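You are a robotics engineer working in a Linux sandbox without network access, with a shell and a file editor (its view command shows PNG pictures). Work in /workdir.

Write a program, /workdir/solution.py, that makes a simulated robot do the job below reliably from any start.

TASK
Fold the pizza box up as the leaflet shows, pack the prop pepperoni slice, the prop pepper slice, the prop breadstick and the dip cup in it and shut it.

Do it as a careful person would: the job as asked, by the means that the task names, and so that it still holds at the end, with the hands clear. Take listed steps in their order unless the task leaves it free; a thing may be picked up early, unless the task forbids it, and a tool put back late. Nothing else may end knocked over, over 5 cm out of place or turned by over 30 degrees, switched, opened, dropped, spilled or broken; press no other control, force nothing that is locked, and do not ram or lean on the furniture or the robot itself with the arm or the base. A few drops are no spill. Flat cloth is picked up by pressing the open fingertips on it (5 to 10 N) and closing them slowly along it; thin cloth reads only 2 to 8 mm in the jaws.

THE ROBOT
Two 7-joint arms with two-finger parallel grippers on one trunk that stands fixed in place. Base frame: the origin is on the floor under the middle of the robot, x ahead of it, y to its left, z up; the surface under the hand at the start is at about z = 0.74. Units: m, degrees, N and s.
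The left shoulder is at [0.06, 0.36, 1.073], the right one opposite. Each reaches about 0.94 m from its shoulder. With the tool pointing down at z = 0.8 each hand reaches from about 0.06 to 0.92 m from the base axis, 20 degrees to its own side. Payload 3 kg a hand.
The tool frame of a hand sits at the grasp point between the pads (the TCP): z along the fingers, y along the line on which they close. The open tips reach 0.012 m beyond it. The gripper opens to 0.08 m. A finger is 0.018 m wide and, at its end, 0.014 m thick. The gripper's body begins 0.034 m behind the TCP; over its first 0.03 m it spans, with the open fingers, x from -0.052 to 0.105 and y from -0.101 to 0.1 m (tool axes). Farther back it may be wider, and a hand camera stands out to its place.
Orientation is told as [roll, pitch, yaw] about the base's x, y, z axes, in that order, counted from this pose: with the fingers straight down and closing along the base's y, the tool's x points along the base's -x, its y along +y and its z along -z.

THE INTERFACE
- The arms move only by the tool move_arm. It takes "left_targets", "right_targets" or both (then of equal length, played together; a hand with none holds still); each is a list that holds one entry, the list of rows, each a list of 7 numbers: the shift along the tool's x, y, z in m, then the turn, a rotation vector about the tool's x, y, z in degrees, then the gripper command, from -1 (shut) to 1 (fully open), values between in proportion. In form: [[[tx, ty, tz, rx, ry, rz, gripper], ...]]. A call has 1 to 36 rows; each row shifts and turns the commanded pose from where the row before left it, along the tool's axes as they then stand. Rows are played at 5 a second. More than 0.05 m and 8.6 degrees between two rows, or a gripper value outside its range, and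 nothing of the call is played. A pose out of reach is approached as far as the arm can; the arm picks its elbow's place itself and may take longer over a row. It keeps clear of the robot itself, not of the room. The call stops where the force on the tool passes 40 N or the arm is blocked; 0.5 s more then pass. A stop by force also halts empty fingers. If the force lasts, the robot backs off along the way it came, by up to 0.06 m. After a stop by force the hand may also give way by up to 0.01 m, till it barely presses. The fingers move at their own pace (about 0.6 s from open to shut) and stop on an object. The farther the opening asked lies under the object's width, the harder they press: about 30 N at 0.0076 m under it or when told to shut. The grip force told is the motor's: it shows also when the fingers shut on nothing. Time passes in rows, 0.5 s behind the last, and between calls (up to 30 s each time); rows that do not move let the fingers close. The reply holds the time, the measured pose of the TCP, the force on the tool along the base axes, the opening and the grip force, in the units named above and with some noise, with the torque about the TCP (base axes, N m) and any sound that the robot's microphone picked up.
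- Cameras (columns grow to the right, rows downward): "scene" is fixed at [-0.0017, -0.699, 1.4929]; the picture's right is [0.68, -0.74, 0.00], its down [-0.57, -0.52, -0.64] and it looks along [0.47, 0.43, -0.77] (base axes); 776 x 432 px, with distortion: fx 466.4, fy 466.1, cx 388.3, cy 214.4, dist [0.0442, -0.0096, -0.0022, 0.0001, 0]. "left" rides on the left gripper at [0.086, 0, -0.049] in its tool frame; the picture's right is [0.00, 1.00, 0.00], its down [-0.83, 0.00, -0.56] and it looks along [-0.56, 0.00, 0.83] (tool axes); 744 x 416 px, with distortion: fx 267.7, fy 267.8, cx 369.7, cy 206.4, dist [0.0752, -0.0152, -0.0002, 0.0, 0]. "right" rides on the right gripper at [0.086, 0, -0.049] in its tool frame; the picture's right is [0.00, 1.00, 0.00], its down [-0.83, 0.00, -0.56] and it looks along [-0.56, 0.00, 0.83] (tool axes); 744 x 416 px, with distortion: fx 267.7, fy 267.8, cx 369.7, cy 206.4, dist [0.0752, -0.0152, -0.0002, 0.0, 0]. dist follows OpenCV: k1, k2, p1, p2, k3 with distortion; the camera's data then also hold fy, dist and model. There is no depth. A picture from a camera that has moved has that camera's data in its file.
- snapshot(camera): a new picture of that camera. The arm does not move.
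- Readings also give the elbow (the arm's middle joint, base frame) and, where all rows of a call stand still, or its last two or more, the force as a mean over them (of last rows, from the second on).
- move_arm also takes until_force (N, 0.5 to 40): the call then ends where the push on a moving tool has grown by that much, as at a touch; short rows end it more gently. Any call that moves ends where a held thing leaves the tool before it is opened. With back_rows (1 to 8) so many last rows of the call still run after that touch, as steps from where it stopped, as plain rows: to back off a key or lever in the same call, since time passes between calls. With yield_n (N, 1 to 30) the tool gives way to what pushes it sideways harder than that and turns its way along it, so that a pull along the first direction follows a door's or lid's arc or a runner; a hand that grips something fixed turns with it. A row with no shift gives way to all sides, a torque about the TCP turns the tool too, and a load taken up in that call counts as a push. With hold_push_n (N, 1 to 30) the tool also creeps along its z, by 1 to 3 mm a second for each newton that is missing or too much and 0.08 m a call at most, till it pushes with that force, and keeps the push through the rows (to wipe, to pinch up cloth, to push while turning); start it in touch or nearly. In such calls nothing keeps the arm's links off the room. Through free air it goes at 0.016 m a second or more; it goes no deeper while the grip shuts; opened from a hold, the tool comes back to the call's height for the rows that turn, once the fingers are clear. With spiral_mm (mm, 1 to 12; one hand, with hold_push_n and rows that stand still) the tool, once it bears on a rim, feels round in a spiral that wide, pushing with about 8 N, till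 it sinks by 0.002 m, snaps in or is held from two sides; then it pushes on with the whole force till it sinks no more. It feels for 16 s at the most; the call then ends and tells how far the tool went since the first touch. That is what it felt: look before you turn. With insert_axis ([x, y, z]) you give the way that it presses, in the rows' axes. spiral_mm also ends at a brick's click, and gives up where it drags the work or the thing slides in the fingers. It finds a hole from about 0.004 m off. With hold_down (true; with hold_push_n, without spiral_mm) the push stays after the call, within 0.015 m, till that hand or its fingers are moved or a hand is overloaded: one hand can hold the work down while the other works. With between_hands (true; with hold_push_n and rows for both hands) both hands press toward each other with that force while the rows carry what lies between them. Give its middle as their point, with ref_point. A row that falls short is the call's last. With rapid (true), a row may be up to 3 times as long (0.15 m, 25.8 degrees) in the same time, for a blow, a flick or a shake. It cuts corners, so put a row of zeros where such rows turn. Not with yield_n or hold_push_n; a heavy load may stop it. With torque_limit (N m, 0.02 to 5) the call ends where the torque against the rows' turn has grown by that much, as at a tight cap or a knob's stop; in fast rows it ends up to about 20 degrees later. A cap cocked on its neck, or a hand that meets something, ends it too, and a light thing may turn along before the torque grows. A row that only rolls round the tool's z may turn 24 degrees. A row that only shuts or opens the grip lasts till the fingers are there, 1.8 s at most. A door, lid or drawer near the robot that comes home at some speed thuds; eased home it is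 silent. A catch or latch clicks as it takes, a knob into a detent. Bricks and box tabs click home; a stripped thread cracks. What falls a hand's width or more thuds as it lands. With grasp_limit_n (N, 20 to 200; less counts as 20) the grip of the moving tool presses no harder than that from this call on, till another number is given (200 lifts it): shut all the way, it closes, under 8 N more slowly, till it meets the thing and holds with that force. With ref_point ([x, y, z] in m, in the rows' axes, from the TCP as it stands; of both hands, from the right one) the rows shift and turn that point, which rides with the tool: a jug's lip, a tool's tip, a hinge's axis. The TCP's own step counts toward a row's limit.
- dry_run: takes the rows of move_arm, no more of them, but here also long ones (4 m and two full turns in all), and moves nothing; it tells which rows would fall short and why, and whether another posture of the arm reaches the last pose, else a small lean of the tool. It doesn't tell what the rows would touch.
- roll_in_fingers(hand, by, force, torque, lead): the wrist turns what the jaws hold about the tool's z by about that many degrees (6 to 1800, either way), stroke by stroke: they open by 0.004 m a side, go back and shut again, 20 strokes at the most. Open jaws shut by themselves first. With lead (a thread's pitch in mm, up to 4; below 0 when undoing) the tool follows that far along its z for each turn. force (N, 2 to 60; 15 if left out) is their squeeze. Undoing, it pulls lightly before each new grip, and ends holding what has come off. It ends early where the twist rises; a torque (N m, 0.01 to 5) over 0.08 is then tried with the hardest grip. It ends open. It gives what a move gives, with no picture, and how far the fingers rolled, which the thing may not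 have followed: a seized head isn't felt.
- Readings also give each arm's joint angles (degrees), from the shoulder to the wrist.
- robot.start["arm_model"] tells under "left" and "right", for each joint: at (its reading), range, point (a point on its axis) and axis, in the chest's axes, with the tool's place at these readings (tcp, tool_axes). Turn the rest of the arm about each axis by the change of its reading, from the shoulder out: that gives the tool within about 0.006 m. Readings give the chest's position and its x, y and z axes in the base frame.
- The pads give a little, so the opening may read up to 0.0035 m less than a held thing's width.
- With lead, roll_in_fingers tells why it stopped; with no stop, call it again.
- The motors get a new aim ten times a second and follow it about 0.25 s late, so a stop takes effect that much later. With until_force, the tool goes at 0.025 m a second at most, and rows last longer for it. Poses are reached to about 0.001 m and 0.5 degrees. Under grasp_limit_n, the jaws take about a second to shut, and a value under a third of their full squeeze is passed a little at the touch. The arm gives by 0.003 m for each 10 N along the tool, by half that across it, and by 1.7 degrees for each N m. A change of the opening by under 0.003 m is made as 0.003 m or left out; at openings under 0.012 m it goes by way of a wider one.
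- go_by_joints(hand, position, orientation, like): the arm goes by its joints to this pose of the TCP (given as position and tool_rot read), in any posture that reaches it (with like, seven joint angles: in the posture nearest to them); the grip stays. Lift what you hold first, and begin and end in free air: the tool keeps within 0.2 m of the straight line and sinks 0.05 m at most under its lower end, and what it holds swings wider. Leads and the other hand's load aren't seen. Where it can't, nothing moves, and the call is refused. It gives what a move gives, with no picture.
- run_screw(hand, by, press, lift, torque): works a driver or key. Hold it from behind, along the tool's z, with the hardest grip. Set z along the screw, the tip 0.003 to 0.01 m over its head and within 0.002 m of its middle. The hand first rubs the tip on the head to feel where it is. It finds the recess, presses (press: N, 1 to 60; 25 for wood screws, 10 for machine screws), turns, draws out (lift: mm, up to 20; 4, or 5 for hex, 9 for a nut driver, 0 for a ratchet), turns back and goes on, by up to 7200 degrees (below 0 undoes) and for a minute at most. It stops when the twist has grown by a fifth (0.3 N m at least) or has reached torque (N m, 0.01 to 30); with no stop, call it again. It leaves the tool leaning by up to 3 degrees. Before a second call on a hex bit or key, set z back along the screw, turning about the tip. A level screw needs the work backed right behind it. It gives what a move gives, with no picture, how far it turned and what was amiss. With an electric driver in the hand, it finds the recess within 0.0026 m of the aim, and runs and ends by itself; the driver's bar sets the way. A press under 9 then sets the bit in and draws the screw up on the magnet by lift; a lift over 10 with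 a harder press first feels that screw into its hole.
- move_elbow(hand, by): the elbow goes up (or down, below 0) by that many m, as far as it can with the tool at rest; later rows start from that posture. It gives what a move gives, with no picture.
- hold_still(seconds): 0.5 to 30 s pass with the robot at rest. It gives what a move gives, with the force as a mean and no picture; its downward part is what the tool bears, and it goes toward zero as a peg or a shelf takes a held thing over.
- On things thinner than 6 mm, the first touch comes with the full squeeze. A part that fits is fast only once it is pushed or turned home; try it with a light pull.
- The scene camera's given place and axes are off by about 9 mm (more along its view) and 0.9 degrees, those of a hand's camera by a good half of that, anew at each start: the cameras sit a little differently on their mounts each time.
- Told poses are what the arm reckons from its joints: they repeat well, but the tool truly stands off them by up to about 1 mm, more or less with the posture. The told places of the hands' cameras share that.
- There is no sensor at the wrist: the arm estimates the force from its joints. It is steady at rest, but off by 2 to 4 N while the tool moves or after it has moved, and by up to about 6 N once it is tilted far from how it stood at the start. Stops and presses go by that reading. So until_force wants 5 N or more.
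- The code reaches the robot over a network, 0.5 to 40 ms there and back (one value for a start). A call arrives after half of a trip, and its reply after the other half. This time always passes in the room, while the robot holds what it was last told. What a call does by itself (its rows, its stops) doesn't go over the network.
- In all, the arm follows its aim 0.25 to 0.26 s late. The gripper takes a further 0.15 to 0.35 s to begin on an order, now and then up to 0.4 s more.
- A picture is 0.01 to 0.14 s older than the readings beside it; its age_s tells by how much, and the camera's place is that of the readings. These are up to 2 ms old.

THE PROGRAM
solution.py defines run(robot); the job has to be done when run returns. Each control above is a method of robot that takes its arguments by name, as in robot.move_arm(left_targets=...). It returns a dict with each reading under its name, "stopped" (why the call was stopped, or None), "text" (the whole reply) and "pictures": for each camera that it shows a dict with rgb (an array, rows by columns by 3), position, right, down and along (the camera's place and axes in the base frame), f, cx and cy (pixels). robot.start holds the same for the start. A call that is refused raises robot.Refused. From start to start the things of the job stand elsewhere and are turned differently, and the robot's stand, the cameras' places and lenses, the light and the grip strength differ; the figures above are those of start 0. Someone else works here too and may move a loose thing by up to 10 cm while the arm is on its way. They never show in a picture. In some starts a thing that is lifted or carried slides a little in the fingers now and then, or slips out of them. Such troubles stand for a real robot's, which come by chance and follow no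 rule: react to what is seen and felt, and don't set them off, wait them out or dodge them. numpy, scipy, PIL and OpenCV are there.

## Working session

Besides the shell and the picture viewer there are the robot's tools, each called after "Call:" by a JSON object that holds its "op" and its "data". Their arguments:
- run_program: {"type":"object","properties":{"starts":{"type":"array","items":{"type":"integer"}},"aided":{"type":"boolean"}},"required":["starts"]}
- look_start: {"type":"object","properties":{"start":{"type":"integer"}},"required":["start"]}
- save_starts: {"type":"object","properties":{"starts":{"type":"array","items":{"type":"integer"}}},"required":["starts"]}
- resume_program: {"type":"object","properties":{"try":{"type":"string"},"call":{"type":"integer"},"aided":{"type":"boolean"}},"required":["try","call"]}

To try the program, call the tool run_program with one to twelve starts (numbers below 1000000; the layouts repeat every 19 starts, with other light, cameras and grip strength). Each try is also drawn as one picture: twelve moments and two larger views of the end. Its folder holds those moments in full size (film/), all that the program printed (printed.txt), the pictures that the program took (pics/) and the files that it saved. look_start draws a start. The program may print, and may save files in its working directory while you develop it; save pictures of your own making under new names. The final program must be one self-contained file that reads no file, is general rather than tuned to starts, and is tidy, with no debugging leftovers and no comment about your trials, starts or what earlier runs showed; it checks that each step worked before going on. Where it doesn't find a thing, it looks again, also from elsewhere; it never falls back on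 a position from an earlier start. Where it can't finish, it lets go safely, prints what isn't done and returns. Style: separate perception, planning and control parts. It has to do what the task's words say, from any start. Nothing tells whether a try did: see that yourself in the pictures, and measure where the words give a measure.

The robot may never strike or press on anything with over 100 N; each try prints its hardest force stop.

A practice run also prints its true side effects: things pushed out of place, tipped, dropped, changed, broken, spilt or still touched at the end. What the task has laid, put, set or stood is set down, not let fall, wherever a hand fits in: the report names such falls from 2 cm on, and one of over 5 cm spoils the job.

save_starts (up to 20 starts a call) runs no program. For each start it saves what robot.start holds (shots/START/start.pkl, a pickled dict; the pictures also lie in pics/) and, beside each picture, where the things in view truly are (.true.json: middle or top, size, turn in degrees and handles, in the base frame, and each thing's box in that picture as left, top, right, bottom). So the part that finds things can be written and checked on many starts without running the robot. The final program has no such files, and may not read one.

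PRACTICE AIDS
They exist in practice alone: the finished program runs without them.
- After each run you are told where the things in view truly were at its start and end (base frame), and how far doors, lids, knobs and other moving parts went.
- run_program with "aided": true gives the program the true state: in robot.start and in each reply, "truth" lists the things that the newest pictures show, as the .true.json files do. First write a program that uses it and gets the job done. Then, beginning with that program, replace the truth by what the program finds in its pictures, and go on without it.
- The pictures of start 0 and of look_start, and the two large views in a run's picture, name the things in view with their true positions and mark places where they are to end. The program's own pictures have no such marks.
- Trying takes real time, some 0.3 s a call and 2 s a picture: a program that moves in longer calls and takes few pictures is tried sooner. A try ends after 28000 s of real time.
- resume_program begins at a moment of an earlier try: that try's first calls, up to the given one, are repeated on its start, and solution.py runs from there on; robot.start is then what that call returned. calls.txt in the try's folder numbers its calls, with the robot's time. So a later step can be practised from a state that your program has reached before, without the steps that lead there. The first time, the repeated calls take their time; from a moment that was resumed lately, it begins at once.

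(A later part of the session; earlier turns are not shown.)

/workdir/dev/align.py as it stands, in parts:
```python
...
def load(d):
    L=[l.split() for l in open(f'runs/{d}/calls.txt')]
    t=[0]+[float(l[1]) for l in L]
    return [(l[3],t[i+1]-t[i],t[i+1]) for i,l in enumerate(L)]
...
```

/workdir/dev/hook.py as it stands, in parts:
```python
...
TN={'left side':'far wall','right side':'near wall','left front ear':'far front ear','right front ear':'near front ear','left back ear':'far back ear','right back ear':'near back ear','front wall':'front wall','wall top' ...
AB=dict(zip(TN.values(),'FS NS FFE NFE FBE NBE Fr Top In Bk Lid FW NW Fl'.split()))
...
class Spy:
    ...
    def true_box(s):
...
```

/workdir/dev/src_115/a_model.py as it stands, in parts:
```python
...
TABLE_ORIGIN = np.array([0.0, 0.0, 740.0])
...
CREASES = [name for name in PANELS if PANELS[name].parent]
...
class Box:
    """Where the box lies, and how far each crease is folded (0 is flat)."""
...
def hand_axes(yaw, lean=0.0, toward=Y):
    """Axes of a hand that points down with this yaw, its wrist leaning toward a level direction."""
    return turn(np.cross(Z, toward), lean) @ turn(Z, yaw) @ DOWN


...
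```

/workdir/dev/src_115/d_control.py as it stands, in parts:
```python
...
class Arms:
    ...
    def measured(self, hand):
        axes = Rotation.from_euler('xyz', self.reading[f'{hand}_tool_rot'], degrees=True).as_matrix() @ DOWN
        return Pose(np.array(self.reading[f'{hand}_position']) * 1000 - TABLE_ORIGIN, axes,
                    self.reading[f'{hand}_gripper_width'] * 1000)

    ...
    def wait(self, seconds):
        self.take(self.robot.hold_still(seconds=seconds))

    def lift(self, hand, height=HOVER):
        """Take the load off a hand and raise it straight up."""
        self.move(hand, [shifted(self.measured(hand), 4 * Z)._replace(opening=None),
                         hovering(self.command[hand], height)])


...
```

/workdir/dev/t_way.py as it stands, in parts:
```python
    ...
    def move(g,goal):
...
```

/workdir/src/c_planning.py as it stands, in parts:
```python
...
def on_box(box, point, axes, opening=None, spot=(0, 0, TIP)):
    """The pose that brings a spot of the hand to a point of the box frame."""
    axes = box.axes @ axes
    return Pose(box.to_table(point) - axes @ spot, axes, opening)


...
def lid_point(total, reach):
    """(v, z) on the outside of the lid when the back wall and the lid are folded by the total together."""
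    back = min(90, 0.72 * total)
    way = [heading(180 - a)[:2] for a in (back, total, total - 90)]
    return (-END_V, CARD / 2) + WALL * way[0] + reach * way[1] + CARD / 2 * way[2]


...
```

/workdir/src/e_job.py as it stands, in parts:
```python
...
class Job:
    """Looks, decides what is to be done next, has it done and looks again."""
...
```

View /workdir/v/c.png

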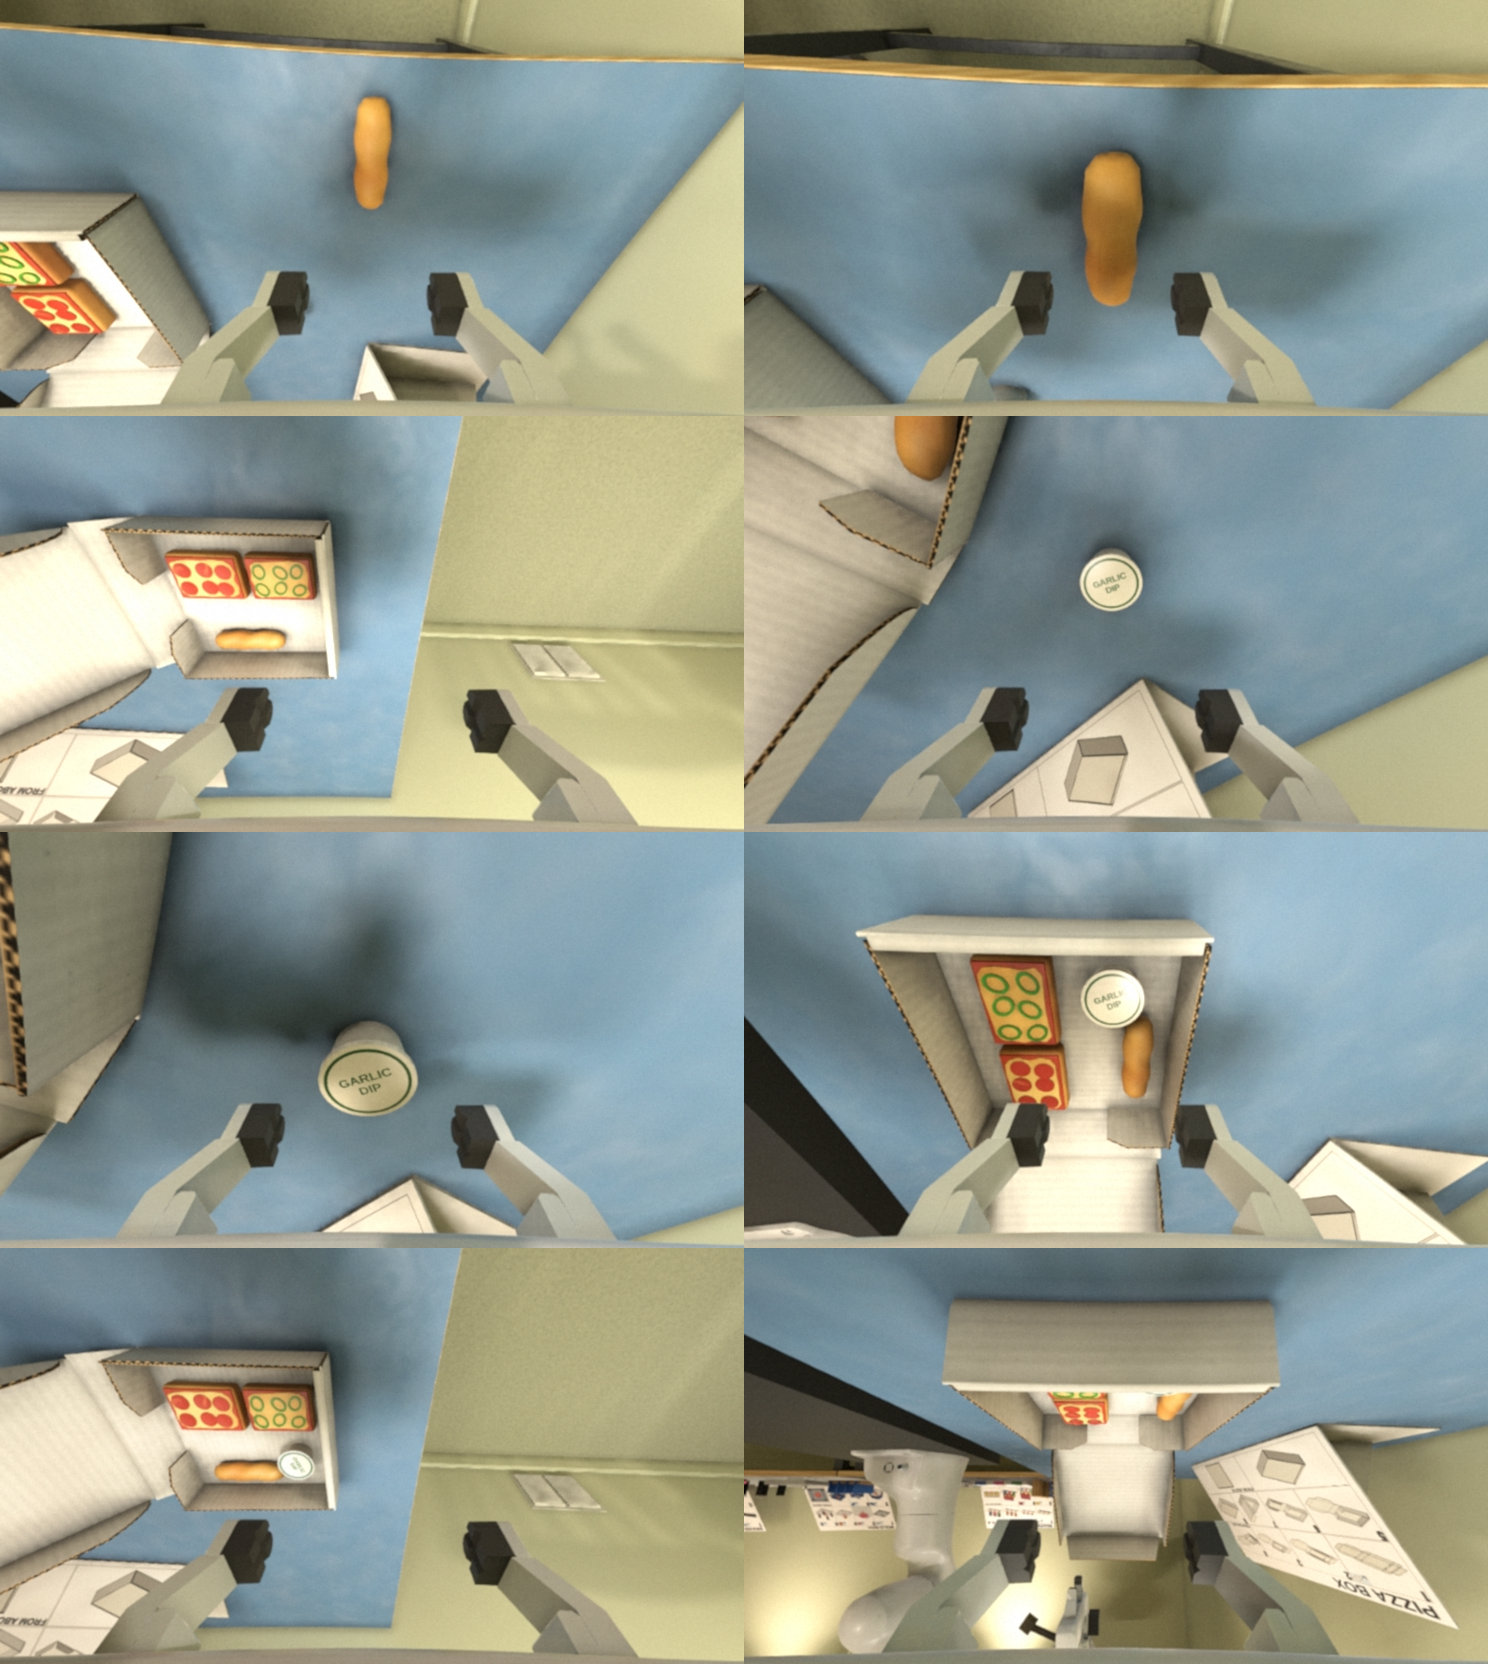

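```bash
cd /workdir && cat dev/build.py; cat dev/hook.py 2>/dev/null | head -120; ls dev | head -80; grep -n "def shut_lid" -B2 -A50 src/d_control.py; grep -n "def lid_point" -A14 src/*.py
```

```text
#!/usr/bin/env python
"""build.py final | build.py dev [stop=N] [resume=RUN:N] [patch=file]"""
import sys,glob,pickle,zlib,base64,os
src=''.join(open(f).read() for f in sorted(glob.glob('/workdir/src/*.py')))
if sys.argv[1]=='dev':
    o=dict(a.split('=') for a in sys.argv[2:])
    hook=open('/workdir/dev/hook.py').read(); res='None'
    if 'resume' in o:
        r,*k,n=o['resume'].split(':'); d=glob.glob(f'/workdir/runs/{r}_start{k[0] if k else "*"}')[0]
        st=pickle.load(open(f'{d}/state_{n}.pkl','rb')); st['table']=pickle.load(open(f'{d}/table.pkl','rb'))
        res=repr(base64.b64encode(zlib.compress(pickle.dumps(st))).decode()); print(os.path.basename(d),n,'step',st['step'])
    hook=hook.replace("pickle.load(open(RESUME,'rb'))","pickle.loads(__import__('zlib').decompress(__import__('base64').b64decode(RESUME)))")
    src+=hook+f"STOP={o.get('stop',99)}\nTRIES={o.get('tries',99)}\nFULL={o.get('full',1)}\n"+(open('/workdir/dev/'+o['patch']).read() if 'patch' in o else '')+f"\nRESUME={res}\n"
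compile(src,'solution.py','exec'); open('/workdir/solution.py','w').write(src); print(src.count('\n'),'lines')


# ---- development hook ----
import pickle, time, traceback, os
np.set_printoptions(precision=1, suppress=True, linewidth=200)
TN={'left side':'far wall','right side':'near wall','left front ear':'far front ear','right front ear':'near front ear','left back ear':'far back ear','right back ear':'near back ear','front wall':'front wall','wall top':'wall top','inner wall':'inner wall','back wall':'back wall','lid':'lid','left lid wing':'far wing','right lid wing':'near wing','lid flap':'flap'}
AB=dict(zip(TN.values(),'FS NS FFE NFE FBE NBE Fr Top In Bk Lid FW NW Fl'.split()))
TP={'far wall':(91.5,0),'near wall':(-91.5,0),'front wall':(0,96.5),'back wall':(0,-96.5),'lid':(0,-147.5),'wall top':(0,147.7),'inner wall':(0,154.4),'flap':(0,-330),'far wing':(86.9,-239.5),'near wing':(-86.9,-239.5),
 'far back ear':(117.7,-93.2),'near back ear':(-117.7,-93.2),'far front ear':(117.7,93.2),'near front ear':(-117.7,93.2)}
class Spy:
    def __init__(s,r,n0=0):
        s.r=r; s.start=r.start; s.Refused=r.Refused; s.n=n0; s.th={}; s.ang=dict.fromkeys(CREASES,0.); s.log=[]; s.w={}; s.trace=[]; s.clock=0; s.told={}; s.aided='truth' in r.start
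    def __getattr__(s,name):
        f=getattr(s.r,name)
        def g(**kw):
            o=f(**kw); s.n+=1
            if name=='snapshot':
                for t in o.get('truth',[]):
                    s.th[t['name']]=t
                    if t['name'][10:] in TN and 'now' in t: s.ang[TN[t['name'][10:]]]=t['now']
                s.log.append((s.n,kw['camera'],o.get('truth'),dict(s.w)))
            else:
                s.clock=o.get('clock',s.clock); s.w={k:v for k,v in o.items() if k.startswith(('left_','right_'))}
                fr=[x for x in traceback.extract_stack()[:-1] if x.name not in ('touch','move','move_both','grip','wait','knead','<module>')][-1]
                n=s.n; ch=''
                if s.aided and FULL:
                    for t in s.r.dry_run(left_targets=[[[0.]*7]]).get('truth',[]):
                        k=TN.get(t['name'][10:])
                        if k and 'now' in t:
                            s.ang[k]=t['now']
                            if abs(t['now']-s.told.get(k,0))>1.5: s.told[k]=t['now']; ch+=f" {AB[k]}={t['now']:.0f}"
                        elif 'centre' in t and (t['name']=='pizza box' or not t['name'].startswith(('pizza','leaf'))):
                            c=np.array([*(np.array(t['centre'])*1000-TABLE_ORIGIN),t.get('yaw',0)]); k=t['name'].replace('prop ','')[:9]
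                            if np.abs(wrap(c-s.told.get(k,0*c))).max()>1.5: s.told[k]=c; ch+=f" {k}{np.int32(np.round(c))}"
                    s.n+=1
                s.trace.append(f"{n} {fr.name}:{fr.lineno} t={s.clock:.0f} "+' '.join(f"{h[0]} {np.array(o[h+'_position'])*1000-TABLE_ORIGIN} F{np.array(o[h+'_force'])} w{o[h+'_gripper_width']*1000:.1f}" for h in HANDS)+' J'+' '.join(str(np.int32(np.round(o[h+'_joint angles']))).replace('  ',' ').replace('  ',' ') for h in HANDS)+ch+' '+' | '.join(l for l in o['text'].split('\n') if l.strip() and not l.startswith(('left_','right_','clock','chest','right joints','left joints','stops so far')))[:200])
            return o
        return g
    def true_box(s):
        b0=Box(0,0,0,s.ang); fr=b0.frames(); a=[];b=[]
        for n,t in s.th.items():
            k=TN.get(n[10:])
            if n=='pizza box': a.append((0,0)); b.append(t['centre'][:2])
            elif k and 'pivot' in t: R,o=fr[PANELS[k].parent]; a.append((R@[*TP[k],1.4]+o)[:2]); b.append(t['pivot'][:2])
        if len(a)<3: return None
        a=np.array(a,float); b=np.array(b)*1000; a0=a-a.mean(0); b0=b-b.mean(0)
        y=np.degrees(np.arctan2((a0[:,0]*b0[:,1]-a0[:,1]*b0[:,0]).sum(),(a0*b0).sum()))
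        return Box(*(b.mean(0)-turn(Z,y)[:2,:2]@a.mean(0)),y,s.ang)
def note(line): open('looks.txt','a').write(line+'\n')
def run(robot):
    st=pickle.load(open(RESUME,'rb')) if RESUME else None
    spy=Spy(robot,st['n'] if st else 0); t0=time.time()
    if st: spy.start=spy.hold_still(seconds=0.5); spy.ang=st['ang']
    job=Job(spy); cur=[0]; shown={}; shares=[]
    if st:
        job.arms.mounts[:]=st['mounts']; job.box=Box(*st['pose'],st['angles']); job.table=Table.__new__(Table); job.table.__dict__.update(st['table']); job.table.grid=Grid((550,-100),800,4.0)
        job.hands.table=job.table; job.places=working_places(job.table); job.props={k:Prop(*p) for k,p in st['props'].items()}; job.packed=set(st['packed']); job.props.update({k:Prop(*p,CARD) for k,p in st['packed'].items()} if isinstance(st['packed'],dict) else {}); job.arms.clicks=st['clicks']
        shown.update(job.box.angles)
    def save():
        tb={k:(np.float16(v) if k.startswith('from') else v) for k,v in job.table.__dict__.items() if k!='grid'}
        if not os.path.exists('table.pkl'): pickle.dump(tb,open('table.pkl','wb'))
        pickle.dump(dict(n=spy.n,ang=spy.ang,mounts=job.arms.mounts,pose=job.box.pose,angles=job.box.angles,props={k:tuple(p) for k,p in job.props.items()},packed=set(job.packed),clicks=job.arms.clicks,step=cur[0]),open(f'state_{spy.n}.pkl','wb'))
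    def report(tag):
        tb=spy.true_box(); b=job.box
        ch=[c for c in CREASES if abs(b.angles[c]-shown.get(c,0))>8 or (tb and abs(b.angles[c]-tb.angles[c])>12)]; shown.update({c:b.angles[c] for c in ch})
        line=f"#{spy.n} t{spy.clock:.0f} {tag} q{shares[-1] if shares else 0:.2f} {b.pose}"+(f" err{b.pose-tb.pose} " if tb else ' ')+' '.join(f"{AB[c]}={b.angles[c]:.0f}"+(f"/{tb.angles[c]:.0f}" if tb else '') for c in ch)
        note(line)
        save()
    look,est=job.look,job.estimate
    def estimate(*a):
        r=est(*a); shares.append(r[1]); return r
    def look2(*c,**k):
        spy.th={}; look(*c,**k); report('')
    job.look,job.estimate=look2,estimate
    park=job.park
    def park2(kind,grasp):
        prop=job.props[kind]; park(kind,grasp); note(f'  park {kind[:9]} {prop.pose}->{job.props[kind].pose[:2]}'+('' if grasp.upright else f' {grasp.hand} lean w{grasp.width}'))
    job.park=park2
    bo=job.hands.back_off
    def bo2():
        note('   SETBACK '+spy.trace[-1][:400]); bo()
    job.hands.back_off=bo2
    ach=job.achieve
    job.achieve=lambda what,is_done,action,creases=(),tries=4: ach(what,is_done,action,creases,min(tries,TRIES) if creases else tries)
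    pi=job.put_in; job.put_in=lambda k: None if k in job.packed else pi(k)
    PATCH(job,spy)
    steps=job.steps()
    try:
        for i,(name,step) in enumerate(steps):
            if st and i<st['step']: continue
            cur[0]=i; step(); cur[0]=i+1
            if i<2: report(name[:4]+f' mounts {job.arms.mounts.ravel()}'*(i==1)+f' places {job.places[0][0]}'*(i==0))
            else: save()
            if i==STOP: break
        else: print('ALL DONE')
    except (Setback,Unfinished) as e:
        print('STOPPED',name,':',e); job.hands.back_off()
    except SystemExit: pass
    except Exception: print(traceback.format_exc()[-1200:])
    print(f'clicks {job.arms.clicks} cpu {time.process_time():.0f} real {time.time()-t0:.0f}s')
    open('trace.txt','w').write('\n'.join(spy.trace)); pickle.dump(spy.log,open('truth.pkl','wb'))
def PATCH(job,spy): pass
align.py
base.py
build.py
e1.py
e10.py
e11.py
e12.py
e2.py
e3.py
e4.py
e5.py
e6.py
e7.py
e8.py
e9.py
e_sides.py
ed.py
f.sh
final_099.py
final_100.py
final_103.py
final_104.py
final_112.py
final_115.py
final_117.py
fold.py
gap.py
geo.py
hook.py
kin.py
lay.py
layouts.pkl
lint.py
mos.py
ov.py
p_data.py
p_dry.py
p_far.py
p_far2.py
p_firm.py
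p_k.py
p_lock.py
p_probe.py
p_repinch.py
p_snap.py
p_stack.py
p_t.py
p_tumble.py
packed.py
push_all.py
push_sim.py
show.py
src_100
src_115
st.py
t1.py
t105.py
t113.py
t164.py
t164b.py
t164c.py
t183.py
t2.py
t3.py
t4.py
t_18.py
t_any.py
t_block.py
t_disc.py
t_far.py
t_far0.py
t_fetch.py
t_inbox.py
t_park.py
t_park2.py
t_push.py
t_regress.py
t_regress2.py
t_regress3.py
t_ring.py
427-        arms.lift('left')
428-
429:    def shut_lid(self, box):
430-        """One hand brings the lid over; the other blocks the box, then steers the flap in."""
431-        def pusher(total, reach=45):
432-            return lid_pose(box, total, reach, np.clip(175 - total, 5, 50), 7)
433-
434-        arms = self.arms
435-        self.hover('left', before_front(box, 120, 90), box)
436-        arms.move('left', [before_front(box, v, z) for v, z in ((120, 90), (108, 48), (99.5, 46))])
437-        arms.move('right', [behind_lid(box, -380, 230, 20), behind_lid(box, -340, 150, 50), pusher(40, 150)])
438-        arms.move('right', [pusher(*p) for p in ((50, 150), (70, 140), (90, 120), (100, 100), (110, 80),
439-                                                 (120, 60), (130, 45))], 15)
440-        arms.move('right', [pusher(total) for total in (140, 146, 152, 158, 161)], 3)
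441-        arms.move('left', [before_front(box, v, z) for v, z in ((112, 52), (112, 90), (78, 90))], 8)
442-        for total, v, z in ((164, 79, 80), (167, 80, 71), (170, 82, 69), (173, 85, 69)):
443-            arms.move_both({'right': [pusher(total)], 'left': [before_front(box, v, z)]}, 5)
444-        arms.move('left', [before_front(box, 115, 75), before_front(box, 230, 100)])
445-        for total in (178, 184, 188):
446-            arms.move('right', [pusher(total)], 2)
447-        arms.wait(CREASE_SET)
448-        arms.lift('right', 200)
449-
450-    def seat_lid(self, box):
451-        """Press the front of the shut lid down between the walls."""
452-        def presser(total):
453-            return on_box(box, (0, *lid_point(total, 165)), hand_axes(-90), 60)
454-
455-        self.hover('left', presser(180), box)
456-        self.arms.move('left', [presser(170)])
457-        self.arms.move('left', [presser(182)] * 3, 3)
458-        self.arms.lift('left')
459-
460-    # --- Moving the props
461-
462-    def go_above(self, grasp, box):
463-        """Bring a hand over the box and round the leaflet to where its fingers point at a prop."""
464-        arms, hand, above = self.arms, grasp.hand, drawn_back(grasp.pose)
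465-        self.make_way(hand, [above])
466-        way = [hovering(standoff(pose, self.table), overhead(box)) for pose in (arms.command[hand], above)]
467-        arms.move(hand, way + [above, above])
468-
469-    def pick_up(self, prop, grasp, height):
470-        """Take a prop from above it and lift it so far."""
471-        arms, hand, pose = self.arms, grasp.hand, grasp.pose
472-        arms.move(hand, [drawn_back(pose)] + [shifted(pose, (30 + 15 * prop.z) * Z)] * 2)
473-        if filled_share(arms.view(hand), prop) < 0.85:
474-            raise Setback('the prop is not where it was seen')
475-        arms.sync(hand)
476-        arms.move(hand, [pose], 6, until_force=9)
477-        self.holding[hand] = pose.opening
478-        if abs(arms.grip(hand, 0, 8, grasp_limit_n=GENTLE) - grasp.width + 2) > 6:
479-            raise Setback('the fingers did not close on the prop')
src/c_planning.py:490:def lid_point(total, reach):
src/c_planning.py-491-    """(v, z) on the outside of the lid when the back wall and the lid are folded by the total together."""
src/c_planning.py-492-    back = min(90, 0.72 * total)
src/c_planning.py-493-    way = [heading(180 - a)[:2] for a in (back, total, total - 90)]
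src/c_planning.py-494-    return (-END_V, CARD / 2) + WALL * way[0] + reach * way[1] + CARD / 2 * way[2]
src/c_planning.py-495-
src/c_planning.py-496-
src/c_planning.py-497-def behind_lid(box, v, z, lean, depth=9):
src/c_planning.py-498-    """The right hand, by the narrow side of its fingers, behind the lid."""
src/c_planning.py-499-    return on_box(box, (0, v, z), hand_axes(90, lean, -Y), 60, (-depth, 0, TIP - 1.5))
src/c_planning.py-500-
src/c_planning.py-501-
src/c_planning.py-502-def lid_pose(box, total, reach, lean, depth=9):
src/c_planning.py-503-    return behind_lid(box, *lid_point(total, reach), lean, depth)
src/c_planning.py-504-
```

```bash
cd /workdir && cat > dev/p_seat.py <<'E'
def run(robot):
    spy=Spy(robot); spy.start=spy.hold_still(seconds=0.5); job=Job(spy); arms=job.arms
    def show(tag):
        tr=robot.dry_run(left_targets=[[[0.]*7]]).get('truth',[])
        a={TN.get(t['name'][10:]):t['now'] for t in tr if 'now' in t}
        z=[t['centre'][2] for t in tr if t['name']=='pizza box lid']
        m=arms.measured('left')
        print(tag,f"t{spy.clock:.1f}",' '.join(f"{AB[k]}={a[k]:.1f}" for k in ('back wall','lid','flap','far wing','near wing','wall top','inner wall','front wall') if k in a),z,np.array(spy.w['left_position'])*1000-TABLE_ORIGIN,spy.w['left_force'])
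    spy.snapshot(camera='left'); spy.snapshot(camera='right')
    box=spy.true_box(); print(box.pose)
    show('start')
    for i in range(8):
        arms.wait(2); show('wait')
    def presser(total):
        return on_box(box, (0, *lid_point(total, 165)), hand_axes(-90), 60)
    for t in (170,174,178,180,182,182):
        arms.move('left',[presser(t)],3); show(f'press {t}')
    arms.move('left',[presser(170)]); show('up')
    for i in range(4):
        arms.wait(5); show('wait')
E
python dev/build.py dev full=0 patch=p_seat.py
```

```text
2209 lines
```

Call:
{"op": "resume_program", "data": {"try": "118_start164", "call": 532, "aided": true}}

```text
start 164: the program ran to its end; ended at 1050 s after 42 calls; force stops 0; side effects: none; picture: runs/119_start164/film.png
truly, at the start (base frame, m): pizza box middle [0.569, -0.284, 0.741], turned 141.0 degrees; prop pepperoni slice middle [0.519, 0.084, 0.751], turned 74.0 degrees; pizza box inside top [0.568, -0.286, 0.743], turned 141.0 degrees; prop pepper slice middle [0.689, -0.009, 0.751], turned -73.0 degrees; prop breadstick middle [0.794, 0.099, 0.751], turned -15.0 degrees; dip cup middle [0.591, 0.23, 0.753], turned -57.0 degrees; pizza box back wall middle [0.492, -0.379, 0.741], turned to -0.0 degrees (shut 90.0, open 0.0); pizza box left side middle [0.66, -0.358, 0.741], turned to 0.0 degrees (shut 90.0, open 0.0); pizza box right side middle [0.477, -0.211, 0.741], turned to 0.0 degrees (shut 90.0, open 0.0); pizza box left back ear middle [0.584, -0.452, 0.741], turned to 0.0 degrees (shut 90.0, open 0.0); pizza box right back ear middle [0.401, -0.306, 0.741], turned to 0.0 degrees (shut 90.0, open 0.0); pizza box front wall middle [0.645, -0.189, 0.741], turned to -0.0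 degrees (shut 90.0, open 0.0); pizza box wall top middle [0.663, -0.166, 0.741], turned to -0.0 degrees (shut 90.0, open 0.0); pizza box lid middle [0.419, -0.471, 0.741], turned to 0.0 degrees (shut 90.0, open 0.0); pizza box left front ear middle [0.737, -0.262, 0.741], turned to -0.0 degrees (shut 90.0, open 0.0); pizza box right front ear middle [0.554, -0.115, 0.741], turned to -0.0 degrees (shut 90.0, open 0.0)
truly, at the end (base frame, m): pizza box wall top middle [0.489, 0.189, 0.793], turned to 85.4 degrees (shut 90.0, open 0.0); pizza box front wall middle [0.489, 0.192, 0.767], turned to 89.5 degrees (shut 90.0, open 0.0); pizza box inner wall middle [0.489, 0.185, 0.768], turned to 93.8 degrees (shut 90.0, open 0.0); pizza box lid middle [0.492, 0.091, 0.789], turned to 92.1 degrees (shut 90.0, open 0.0); pizza box right lid wing middle [0.407, 0.09, 0.769], turned to 96.0 degrees (shut 90.0, open 0.0); pizza box left lid wing middle [0.577, 0.096, 0.769], turned to 94.2 degrees (shut 90.0, open 0.0); pizza box right side middle [0.4, 0.093, 0.767], turned to 89.4 degrees (shut 90.0, open 0.0); pizza box left side middle [0.583, 0.098, 0.767], turned to 89.5 degrees (shut 90.0, open 0.0); pizza box back wall middle [0.495, -0.001, 0.767], turned to 90.0 degrees (shut 90.0, open 0.0); pizza box right back ear middle [0.432, 0.0, 0.767], turned to 89.6 degrees (shut 90.0, open 0.0)
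truly, parts that move: pizza box back wall turns from 90 (shut) to 0 (open) degrees: -0 at the start, -1 to 90.5 on the way, 90 at the end; pizza box left side turns from 90 (shut) to 0 (open) degrees: 0 at the start, 0 to 146.5 on the way, 89.5 at the end; pizza box right side turns from 90 (shut) to 0 (open) degrees: 0 at the start, 0 to 142.1 on the way, 89.4 at the end; pizza box left back ear turns from 90 (shut) to 0 (open) degrees: 0 at the start, -27.9 to 152.3 on the way, 89.8 at the end; pizza box right back ear turns from 90 (shut) to 0 (open) degrees: 0 at the start, -16.6 to 150 on the way, 89.6 at the end; pizza box front wall turns from 90 (shut) to 0 (open) degrees: -0 at the start, -0 to 91.1 on the way, 89.5 at the end; pizza box wall top turns from 90 (shut) to 0 (open) degrees: -0 at the start, -0 to 97.9 on the way, 85.4 at the end; pizza box lid turns from 90 (shut) to 0 (open) degrees: 0 at the start, -1.5 to 92.1 on the way, 92.1 at the end
[490.3 142.    1.8]
start t997.4 Lid=92.1 Fl=88.1 FW=94.2 NW=96.0 Top=85.4 In=93.8 Fr=89.5 [0.789] [489.7 164.2 141.9] [0.2, 0.4, 1.9]
wait t999.9 Lid=92.1 Fl=88.1 FW=94.2 NW=96.0 Top=85.4 In=93.8 Fr=89.5 [0.789] [489.7 164.2 142. ] [0.4, 0.3, 1.8]
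wait t1002.4 Lid=92.1 Fl=88.1 FW=94.2 NW=96.0 Top=85.4 In=93.8 Fr=89.5 [0.789] [489.7 164.2 142. ] [0.1, 0.4, 1.9]
wait t1004.9 Lid=92.1 Fl=88.1 FW=94.2 NW=96.0 Top=85.4 In=93.8 Fr=89.5 [0.789] [489.7 164.2 142. ] [0.2, 0.4, 1.9]
wait t1007.4 Lid=92.1 Fl=88.1 FW=94.2 NW=96.0 Top=85.4 In=93.8 Fr=89.5 [0.789] [489.7 164.2 142. ] [0.2, 0.2, 1.9]
wait t1009.9 Lid=92.1 Fl=88.1 FW=94.2 NW=96.0 Top=85.4 In=93.8 Fr=89.5 [0.789] [489.7 164.2 142. ] [0.2, 0.3, 1.9]
wait t1012.4 Lid=92.1 Fl=88.1 FW=94.2 NW=96.0 Top=85.4 In=93.8 Fr=89.5 [0.789] [489.7 164.2 142. ] [0.2, 0.4, 1.9]
wait t1014.9 Lid=92.1 Fl=88.1 FW=94.2 NW=96.0 Top=85.4 In=93.8 Fr=89.5 [0.789] [489.7 164.2 142. ] [0.1, 0.3, 1.7]
wait t1017.4 Lid=92.1 Fl=88.1 FW=94.2 NW=96.0 Top=85.4 In=93.8 Fr=89.5 [0.789] [489.7 164.2 142. ] [0.2, 0.3, 1.8]
press 170 t1022.3 Lid=92.1 Fl=88.1 FW=94.2 NW=96.0 Top=85.4 In=93.8 Fr=89.5 [0.789] [488.  208.4  94.5] [0.8, -0.7, 1.2]
press 174 t1023.6 Lid=92.1 Fl=88.1 FW=94.2 NW=96.0 Top=85.4 In=93.8 Fr=89.5 [0.789] [488.7 209.8  83.3] [0.2, -0.1, 0.7]
press 178 t1024.9 Lid=92.1 Fl=88.1 FW=94.2 NW=96.0 Top=85.4 In=93.8 Fr=89.5 [0.789] [488.1 210.1  71.3] [2.0, 0.4, 1.7]
press 180 t1025.8 Lid=92.1 Fl=88.1 FW=94.2 NW=96.0 Top=85.4 In=93.8 Fr=89.5 [0.789] [488.4 211.   65.4] [1.3, 0.0, 2.0]
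press 182 t1026.7 Lid=92.1 Fl=88.1 FW=94.2 NW=96.0 Top=85.4 In=93.8 Fr=89.5 [0.789] [488.4 210.8  59.5] [1.6, -0.8, 2.2]
press 182 t1027.4 Lid=92.1 Fl=88.1 FW=94.2 NW=96.0 Top=85.4 In=93.8 Fr=89.5 [0.789] [488.3 210.7  59.8] [1.5, -0.7, 2.1]
up t1028.1 Lid=92.1 Fl=88.1 FW=94.2 NW=96.0 Top=85.4 In=93.8 Fr=89.5 [0.789] [487.5 207.9  94.7] [1.7, -1.1, 0.1]
wait t1033.6 Lid=92.1 Fl=88.1 FW=94.2 NW=96.0 Top=85.4 In=93.8 Fr=89.5 [0.789] [488.  207.8  93.9] [1.4, -1.0, 0.3]
wait t1039.1 Lid=92.1 Fl=88.1 FW=94.2 NW=96.0 Top=85.4 In=93.8 Fr=89.5 [0.789] [488.  207.8  93.9] [1.5, -1.0, 0.2]
wait t1044.6 Lid=92.1 Fl=88.1 FW=94.2 NW=96.0 Top=85.4 In=93.8 Fr=89.5 [0.789] [488.  207.8  93.9] [1.5, -0.9, 0.2]
wait t1050.1 Lid=92.1 Fl=88.1 FW=94.2 NW=96.0 Top=85.4 In=93.8 Fr=89.5 [0.789] [488.  207.8  93.9] [1.5, -0.8, 0.3]
```

```bash
cd /workdir && grep -n "def hover" -A16 src/d_control.py; python - <<'E'
import re
s=open('/workdir/dev/p_seat.py').read()
a=s.index("    box=spy.true_box()")
s=s[:a]+'''    box=Box(491.5,95.5,1.6,dict.fromkeys(CREASES,90.))
    def presser(total):
        return on_box(box, (0, *lid_point(total, 165)), hand_axes(-90), 60)
    print(presser(180).position-TABLE_ORIGIN if hasattr(presser(180),'position') else presser(180))
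    show('start')
    arms.move('left', [presser(170)]); show('170')
    arms.move('left', [presser(182)] * 3, 3); show('182')
    arms.lift('left'); show('lifted')
    for i in range(3):
        arms.wait(3); show('wait')
    for t in (170,174,178,180,181,182,183,184,182,180,178,174,170):
        arms.move('left',[presser(t)],3); show(f'press {t}')
'''
s=s.replace("z=[t['centre'][2] for t in tr if t['name']=='pizza box lid']","z=[t['centre'] for t in tr if t['name']=='pizza box lid']")
open('/workdir/dev/p_seat.py','w').write(s)
E
python dev/build.py dev full=0 patch=p_seat.py
```

```text
187:    def hover(self, hand, pose, box):
188-        """Go above a pose, leaning only at the last, and make sure that the box has not moved meanwhile."""
189-        above = hovering(pose)
190-        way = self.arms.command[hand].position - above.position
191-        near = shifted(above, way * 100 / max(100, np.linalg.norm(way)))
192-        self.arms.move(hand, [at_ease(hand, upright(hand, near)), above, above])
193-        seen, share = fit_box([self.arms.view(hand)], box, reaches=(6, 4, 2))
194-        if share < 0.35 or np.linalg.norm((seen.pose - box.pose) * [1, 1, 3]) > 6:
195-            raise Setback('the box is not where it was seen')
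196-
197-    def back_off(self):
198-        """After a setback: set down or let go what is held, and draw the hands out."""
199-        for action in (self.ease_off, self.put_back, self.let_go, self.draw_out):
200-            for hand in HANDS:
201-                try:
202-                    action(hand)
203-                except Setback:
2210 lines
```

Call:
{"op": "resume_program", "data": {"try": "118_start164", "call": 532, "aided": true}}

```text
start 164: the program ran to its end; ended at 1029 s after 42 calls; force stops 0; side effects: none; picture: runs/120_start164/film.png
truly, at the start (base frame, m): pizza box middle [0.569, -0.284, 0.741], turned 141.0 degrees; prop pepperoni slice middle [0.519, 0.084, 0.751], turned 74.0 degrees; pizza box inside top [0.568, -0.286, 0.743], turned 141.0 degrees; prop pepper slice middle [0.689, -0.009, 0.751], turned -73.0 degrees; prop breadstick middle [0.794, 0.099, 0.751], turned -15.0 degrees; dip cup middle [0.591, 0.23, 0.753], turned -57.0 degrees; pizza box back wall middle [0.492, -0.379, 0.741], turned to -0.0 degrees (shut 90.0, open 0.0); pizza box left side middle [0.66, -0.358, 0.741], turned to 0.0 degrees (shut 90.0, open 0.0); pizza box right side middle [0.477, -0.211, 0.741], turned to 0.0 degrees (shut 90.0, open 0.0); pizza box left back ear middle [0.584, -0.452, 0.741], turned to 0.0 degrees (shut 90.0, open 0.0); pizza box right back ear middle [0.401, -0.306, 0.741], turned to 0.0 degrees (shut 90.0, open 0.0); pizza box front wall middle [0.645, -0.189, 0.741], turned to -0.0 degrees (shut 90.0, open 0.0); pizza box wall top middle [0.663, -0.166, 0.741], turned to -0.0 degrees (shut 90.0, open 0.0); pizza box lid middle [0.419, -0.471, 0.741], turned to 0.0 degrees (shut 90.0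, open 0.0); pizza box left front ear middle [0.737, -0.262, 0.741], turned to -0.0 degrees (shut 90.0, open 0.0); pizza box right front ear middle [0.554, -0.115, 0.741], turned to -0.0 degrees (shut 90.0, open 0.0)
truly, at the end (base frame, m): pizza box wall top middle [0.489, 0.189, 0.793], turned to 85.4 degrees (shut 90.0, open 0.0); pizza box inner wall middle [0.489, 0.185, 0.768], turned to 93.8 degrees (shut 90.0, open 0.0); pizza box front wall middle [0.489, 0.192, 0.767], turned to 89.5 degrees (shut 90.0, open 0.0); pizza box lid middle [0.492, 0.09, 0.789], turned to 92.7 degrees (shut 90.0, open 0.0); pizza box right lid wing middle [0.407, 0.09, 0.769], turned to 96.0 degrees (shut 90.0, open 0.0); pizza box left lid wing middle [0.577, 0.095, 0.769], turned to 94.2 degrees (shut 90.0, open 0.0); pizza box right side middle [0.4, 0.093, 0.767], turned to 89.5 degrees (shut 90.0, open 0.0); pizza box left side middle [0.584, 0.098, 0.767], turned to 89.5 degrees (shut 90.0, open 0.0); pizza box back wall middle [0.495, -0.001, 0.767], turned to 89.3 degrees (shut 90.0, open 0.0); pizza box right back ear middle [0.432, 0.0, 0.767], turned to 89.6 degrees (shut 90.0, open 0.0)
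truly, parts that move: pizza box back wall turns from 90 (shut) to 0 (open) degrees: -0 at the start, -0 to 90 on the way, 89.3 at the end; pizza box left side turns from 90 (shut) to 0 (open) degrees: 0 at the start, 0 to 89.5 on the way, 89.5 at the end; pizza box right side turns from 90 (shut) to 0 (open) degrees: 0 at the start, 0 to 89.5 on the way, 89.5 at the end; pizza box left back ear turns from 90 (shut) to 0 (open) degrees: 0 at the start, 0 to 0 on the way, 0 at the end; pizza box right back ear turns from 90 (shut) to 0 (open) degrees: 0 at the start, 0 to 89.6 on the way, 89.6 at the end; pizza box front wall turns from 90 (shut) to 0 (open) degrees: -0 at the start, -0 to 89.5 on the way, 89.5 at the end; pizza box wall top turns from 90 (shut) to 0 (open) degrees: -0 at the start, -0 to 85.4 on the way, 85.4 at the end; pizza box lid turns from 90 (shut) to 0 (open) degrees: 0 at the start, 0 to 92.8 on the way, 92.7 at the end
 In=93.8 Fr=89.5 [[0.492, 0.091, 0.789]] [489.4 160.7  94.6] [1.3, 0.2, 1.6]
182 t1001.6 Bk=89.9 Lid=92.2 FW=94.2 NW=96.0 Top=85.4 In=93.8 Fr=89.5 [[0.492, 0.09, 0.789]] [489.7 163.4  61.1] [-0.1, -0.2, 4.1]
lifted t1002.7 Bk=89.9 Lid=92.2 FW=94.2 NW=96.0 Top=85.4 In=93.8 Fr=89.5 [[0.492, 0.09, 0.789]] [489.6 163.5 141.7] [0.1, -0.2, 0.4]
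wait t1006.2 Bk=89.9 Lid=92.2 FW=94.2 NW=96.0 Top=85.4 In=93.8 Fr=89.5 [[0.492, 0.09, 0.789]] [489.5 163.5 141.5] [-0.3, -0.4, 0.4]
wait t1009.7 Bk=89.9 Lid=92.2 FW=94.2 NW=96.0 Top=85.4 In=93.8 Fr=89.5 [[0.492, 0.09, 0.789]] [489.5 163.5 141.5] [-0.3, -0.2, 0.4]
wait t1013.2 Bk=89.9 Lid=92.2 FW=94.2 NW=96.0 Top=85.4 In=93.8 Fr=89.5 [[0.492, 0.09, 0.789]] [489.5 163.5 141.5] [-0.4, -0.2, 0.4]
press 170 t1016.9 Bk=89.9 Lid=92.2 FW=94.2 NW=96.0 Top=85.4 In=93.8 Fr=89.5 [[0.492, 0.09, 0.789]] [490.1 160.3  93.4] [0.3, 0.6, 1.9]
press 174 t1018.2 Bk=89.9 Lid=92.2 FW=94.2 NW=96.0 Top=85.4 In=93.8 Fr=89.5 [[0.492, 0.09, 0.789]] [489.7 161.9  82.8] [0.5, 0.8, 0.7]
press 178 t1019.5 Bk=89.9 Lid=92.2 FW=94.2 NW=96.0 Top=85.4 In=93.8 Fr=89.5 [[0.492, 0.09, 0.789]] [489.6 162.9  70.8] [1.1, -0.7, 1.4]
press 180 t1020.4 Bk=89.9 Lid=92.2 FW=94.2 NW=96.0 Top=85.4 In=93.8 Fr=89.5 [[0.492, 0.09, 0.789]] [489.8 162.8  64.1] [1.1, -0.2, 2.1]
press 181 t1021.1 Bk=89.9 Lid=92.2 FW=94.2 NW=96.0 Top=85.4 In=93.8 Fr=89.5 [[0.492, 0.09, 0.789]] [489.8 163.2  62.4] [2.0, 0.0, 2.5]
press 182 t1021.8 Bk=89.8 Lid=92.3 FW=94.2 NW=96.0 Top=85.4 In=93.8 Fr=89.5 [[0.492, 0.09, 0.789]] [489.9 162.5  60.9] [1.5, 0.0, 6.1]
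press 183 t1022.5 Bk=89.6 Lid=92.5 FW=94.2 NW=96.0 Top=85.4 In=93.8 Fr=89.5 [[0.492, 0.09, 0.789]] [489.9 162.4  60.7] [-1.9, 2.0, 14.4]
press 184 t1023.2 Bk=89.3 Lid=92.8 FW=94.2 NW=96.0 Top=85.4 In=93.8 Fr=89.5 [[0.492, 0.09, 0.789]] [489.9 162.1  60.6] [-3.7, 3.0, 20.1]
press 182 t1024.1 Bk=89.3 Lid=92.8 FW=94.2 NW=96.0 Top=85.4 In=93.8 Fr=89.5 [[0.492, 0.09, 0.789]] [489.9 162.1  60.9] [2.7, -0.5, 7.0]
press 180 t1025.0 Bk=89.3 Lid=92.7 FW=94.2 NW=96.0 Top=85.4 In=93.8 Fr=89.5 [[0.492, 0.09, 0.789]] [490.  162.2  64.5] [2.3, 0.5, 1.1]
press 178 t1025.9 Bk=89.3 Lid=92.7 FW=94.2 NW=96.0 Top=85.4 In=93.8 Fr=89.5 [[0.492, 0.09, 0.789]] [489.7 162.1  70.6] [2.0, 0.7, 1.0]
press 174 t1027.2 Bk=89.3 Lid=92.7 FW=94.2 NW=96.0 Top=85.4 In=93.8 Fr=89.5 [[0.492, 0.09, 0.789]] [489.2 161.3  82.1] [2.1, 0.7, 1.4]
press 170 t1028.5 Bk=89.3 Lid=92.7 FW=94.2 NW=96.0 Top=85.4 In=93.8 Fr=89.5 [[0.492, 0.09, 0.789]] [489.5 159.9  93.5] [1.4, -0.1, 0.2]
```

```bash
cd /workdir && python - <<'E'
s=open('/workdir/dev/p_seat.py').read()
a=s.index("    box=Box(491.5")
s=s[:a]+'''    show('start')
    arms.wait(1); show('wait')
    arms.lift('left'); show('lifted')
    for i in range(3):
        arms.wait(3); show('wait')
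'''
open('/workdir/dev/p_seat2.py','w').write(s)
E
python dev/build.py dev full=0 patch=p_seat2.py; for n in 585_left 588_left 595_left; do python -c "
import json;d=json.load(open('/workdir/runs/118_start164/pics/$n.json'));print({k:d[k] for k in d if k in ('position','along','age_s')})"; done; grep -n "def lift" -A10 src/d_control.py; sed -n 99,133p src/e_job.py
```

```text
2203 lines
{'position': [0.3215, 0.2314, 1.03], 'along': [0.5587, 0.0145, -0.8292], 'age_s': 0.016}
{'position': [0.4869, 0.2511, 0.9311], 'along': [0.0172, -0.5603, -0.8281], 'age_s': 0.042}
{'position': [0.3215, 0.2302, 1.0289], 'along': [0.5596, 0.0216, -0.8285], 'age_s': 0.03}
130:    def lift(self, hand, height=HOVER):
131-        """Take the load off a hand and raise it straight up."""
132-        self.move(hand, [shifted(self.measured(hand), 4 * Z)._replace(opening=None),
133-                         hovering(self.command[hand], height)])
134-
135-
136-CREASE_SET = 10         # seconds for which a fold is held, so that the crease takes it
137-FIRM, GENTLE = 200, 20  # limits of the grip
138-
139-
140-class Hands:
    def look(self, *creases):
        """See where the box is now, and how these creases stand."""
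        for higher in (0, 0, 60, 110):
            rounds = [end_on_poses(self.box)] * any(crease in EARS for crease in creases) + [viewing_poses(self.box)]
            views = [view for poses in rounds
                     for view in self.views_from({hand: shifted(pose, higher * Z) for hand, pose in poses.items()})]
            box, share = self.estimate(views, self.box, creases)
            if share < 0.6:
                found = search_box(views, box, 150 + higher, range(-48, 49, 4))
                found = fit_box(views, found, reaches=(16, 10, 6, 4))[0]
                box, share = max((box, share), self.estimate(views, found, creases), key=lambda e: e[1])
            if share > 0.45:
                moved = np.linalg.norm((box.pose - self.box.pose) * [1, 1, 3])
                self.box = box
                if moved < 50:
                    self.notice(views[-2:-1])
                    return
        raise Unfinished('the box is not to be seen')

    @staticmethod
    def estimate(views, box, creases):
        box = fit_box(views, box, reaches=(10, 5, 3))[0]
        for crease in creases:
            box = search_creases(views, box, crease, guesses(box, crease))
        return fit_box(views, box, [name for name in CREASES if abs(box.angles[name]) > 4], (4, 3, 2, 2))

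    def find_prop(self, kind):
        """Look for a prop in the tray, then all over the table."""
        for rounds in [[tray_view(self.box)]] + [survey_poses(wide) for wide in (0, 1, -0.6)]:
            if self.notice([view for poses in rounds for view in self.views_from(poses)], kind):
                return
        raise Unseen(f'the {kind} is nowhere to be seen')

    # --- Trying
```

Call:
{"op": "resume_program", "data": {"try": "118_start164", "call": 534, "aided": true}}

```text
start 164: the program ran to its end; ended at 1015 s after 14 calls; force stops 0; side effects: none; picture: runs/121_start164/film.png
truly, at the start (base frame, m): pizza box middle [0.569, -0.284, 0.741], turned 141.0 degrees; prop pepperoni slice middle [0.519, 0.084, 0.751], turned 74.0 degrees; pizza box inside top [0.568, -0.286, 0.743], turned 141.0 degrees; prop pepper slice middle [0.689, -0.009, 0.751], turned -73.0 degrees; prop breadstick middle [0.794, 0.099, 0.751], turned -15.0 degrees; dip cup middle [0.591, 0.23, 0.753], turned -57.0 degrees; pizza box back wall middle [0.492, -0.379, 0.741], turned to -0.0 degrees (shut 90.0, open 0.0); pizza box left side middle [0.66, -0.358, 0.741], turned to 0.0 degrees (shut 90.0, open 0.0); pizza box right side middle [0.477, -0.211, 0.741], turned to 0.0 degrees (shut 90.0, open 0.0); pizza box left back ear middle [0.584, -0.452, 0.741], turned to 0.0 degrees (shut 90.0, open 0.0); pizza box right back ear middle [0.401, -0.306, 0.741], turned to 0.0 degrees (shut 90.0, open 0.0); pizza box front wall middle [0.645, -0.189, 0.741], turned to -0.0 degrees (shut 90.0, open 0.0); pizza box wall top middle [0.663, -0.166, 0.741], turned to -0.0 degrees (shut 90.0, open 0.0); pizza box lid middle [0.419, -0.471, 0.741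], turned to 0.0 degrees (shut 90.0, open 0.0); pizza box left front ear middle [0.737, -0.262, 0.741], turned to -0.0 degrees (shut 90.0, open 0.0); pizza box right front ear middle [0.554, -0.115, 0.741], turned to -0.0 degrees (shut 90.0, open 0.0)
truly, at the end (base frame, m): pizza box middle [0.492, 0.095, 0.741], turned -178.0 degrees; pizza box wall top middle [0.489, 0.189, 0.793], turned to 85.4 degrees (shut 90.0, open 0.0); pizza box inner wall middle [0.489, 0.185, 0.768], turned to 93.8 degrees (shut 90.0, open 0.0); pizza box front wall middle [0.489, 0.192, 0.767], turned to 89.5 degrees (shut 90.0, open 0.0); pizza box lid middle [0.492, 0.09, 0.789], turned to 92.1 degrees (shut 90.0, open 0.0); pizza box right lid wing middle [0.407, 0.09, 0.769], turned to 96.0 degrees (shut 90.0, open 0.0); pizza box left lid wing middle [0.577, 0.096, 0.769], turned to 94.2 degrees (shut 90.0, open 0.0); pizza box right side middle [0.4, 0.093, 0.767], turned to 89.5 degrees (shut 90.0, open 0.0); pizza box left side middle [0.583, 0.098, 0.767], turned to 89.5 degrees (shut 90.0, open 0.0); pizza box back wall middle [0.495, -0.001, 0.767], turned to 89.9 degrees (shut 90.0, open 0.0); pizza box right back ear middle [0.432, 0.0, 0.767], turned to 89.6 degrees (shut 90.0, open 0.0)
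truly, parts that move: pizza box back wall turns from 90 (shut) to 0 (open) degrees: -0 at the start, -0 to 90 on the way, 89.9 at the end; pizza box left side turns from 90 (shut) to 0 (open) degrees: 0 at the start, 0 to 89.5 on the way, 89.5 at the end; pizza box right side turns from 90 (shut) to 0 (open) degrees: 0 at the start, 0 to 89.5 on the way, 89.5 at the end; pizza box left back ear turns from 90 (shut) to 0 (open) degrees: 0 at the start, 0 to 0 on the way, 0 at the end; pizza box right back ear turns from 90 (shut) to 0 (open) degrees: 0 at the start, 0 to 89.6 on the way, 89.6 at the end; pizza box front wall turns from 90 (shut) to 0 (open) degrees: -0 at the start, -0 to 89.5 on the way, 89.5 at the end; pizza box wall top turns from 90 (shut) to 0 (open) degrees: -0 at the start, -0 to 85.4 on the way, 85.4 at the end; pizza box lid turns from 90 (shut) to 0 (open) degrees: 0 at the start, 0 to 92.2 on the way, 92.1 at the end
start t1001.6 Bk=89.9 Lid=92.2 FW=94.2 NW=96.0 Top=85.4 In=93.8 Fr=89.5 [[0.492, 0.09, 0.789]] [489.9 163.4  61.1] [0.9, 0.5, 4.5]
wait t1003.1 Bk=89.9 Lid=92.2 FW=94.2 NW=96.0 Top=85.4 In=93.8 Fr=89.5 [[0.492, 0.09, 0.789]] [489.9 163.4  61.1] [1.0, 0.3, 4.5]
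lifted t1004.2 Bk=89.9 Lid=92.1 FW=94.2 NW=96.0 Top=85.4 In=93.8 Fr=89.5 [[0.492, 0.09, 0.789]] [490.  163.4 139.8] [0.6, -0.1, -1.0]
wait t1007.7 Bk=89.9 Lid=92.1 FW=94.2 NW=96.0 Top=85.4 In=93.8 Fr=89.5 [[0.492, 0.09, 0.789]] [489.9 163.4 139.7] [0.4, -0.1, -0.9]
wait t1011.2 Bk=89.9 Lid=92.1 FW=94.2 NW=96.0 Top=85.4 In=93.8 Fr=89.5 [[0.492, 0.09, 0.789]] [489.9 163.4 139.7] [0.4, 0.0, -0.7]
wait t1014.7 Bk=89.9 Lid=92.1 FW=94.2 NW=96.0 Top=85.4 In=93.8 Fr=89.5 [[0.492, 0.09, 0.789]] [489.9 163.4 139.7] [0.4, 0.0, -0.7]
```

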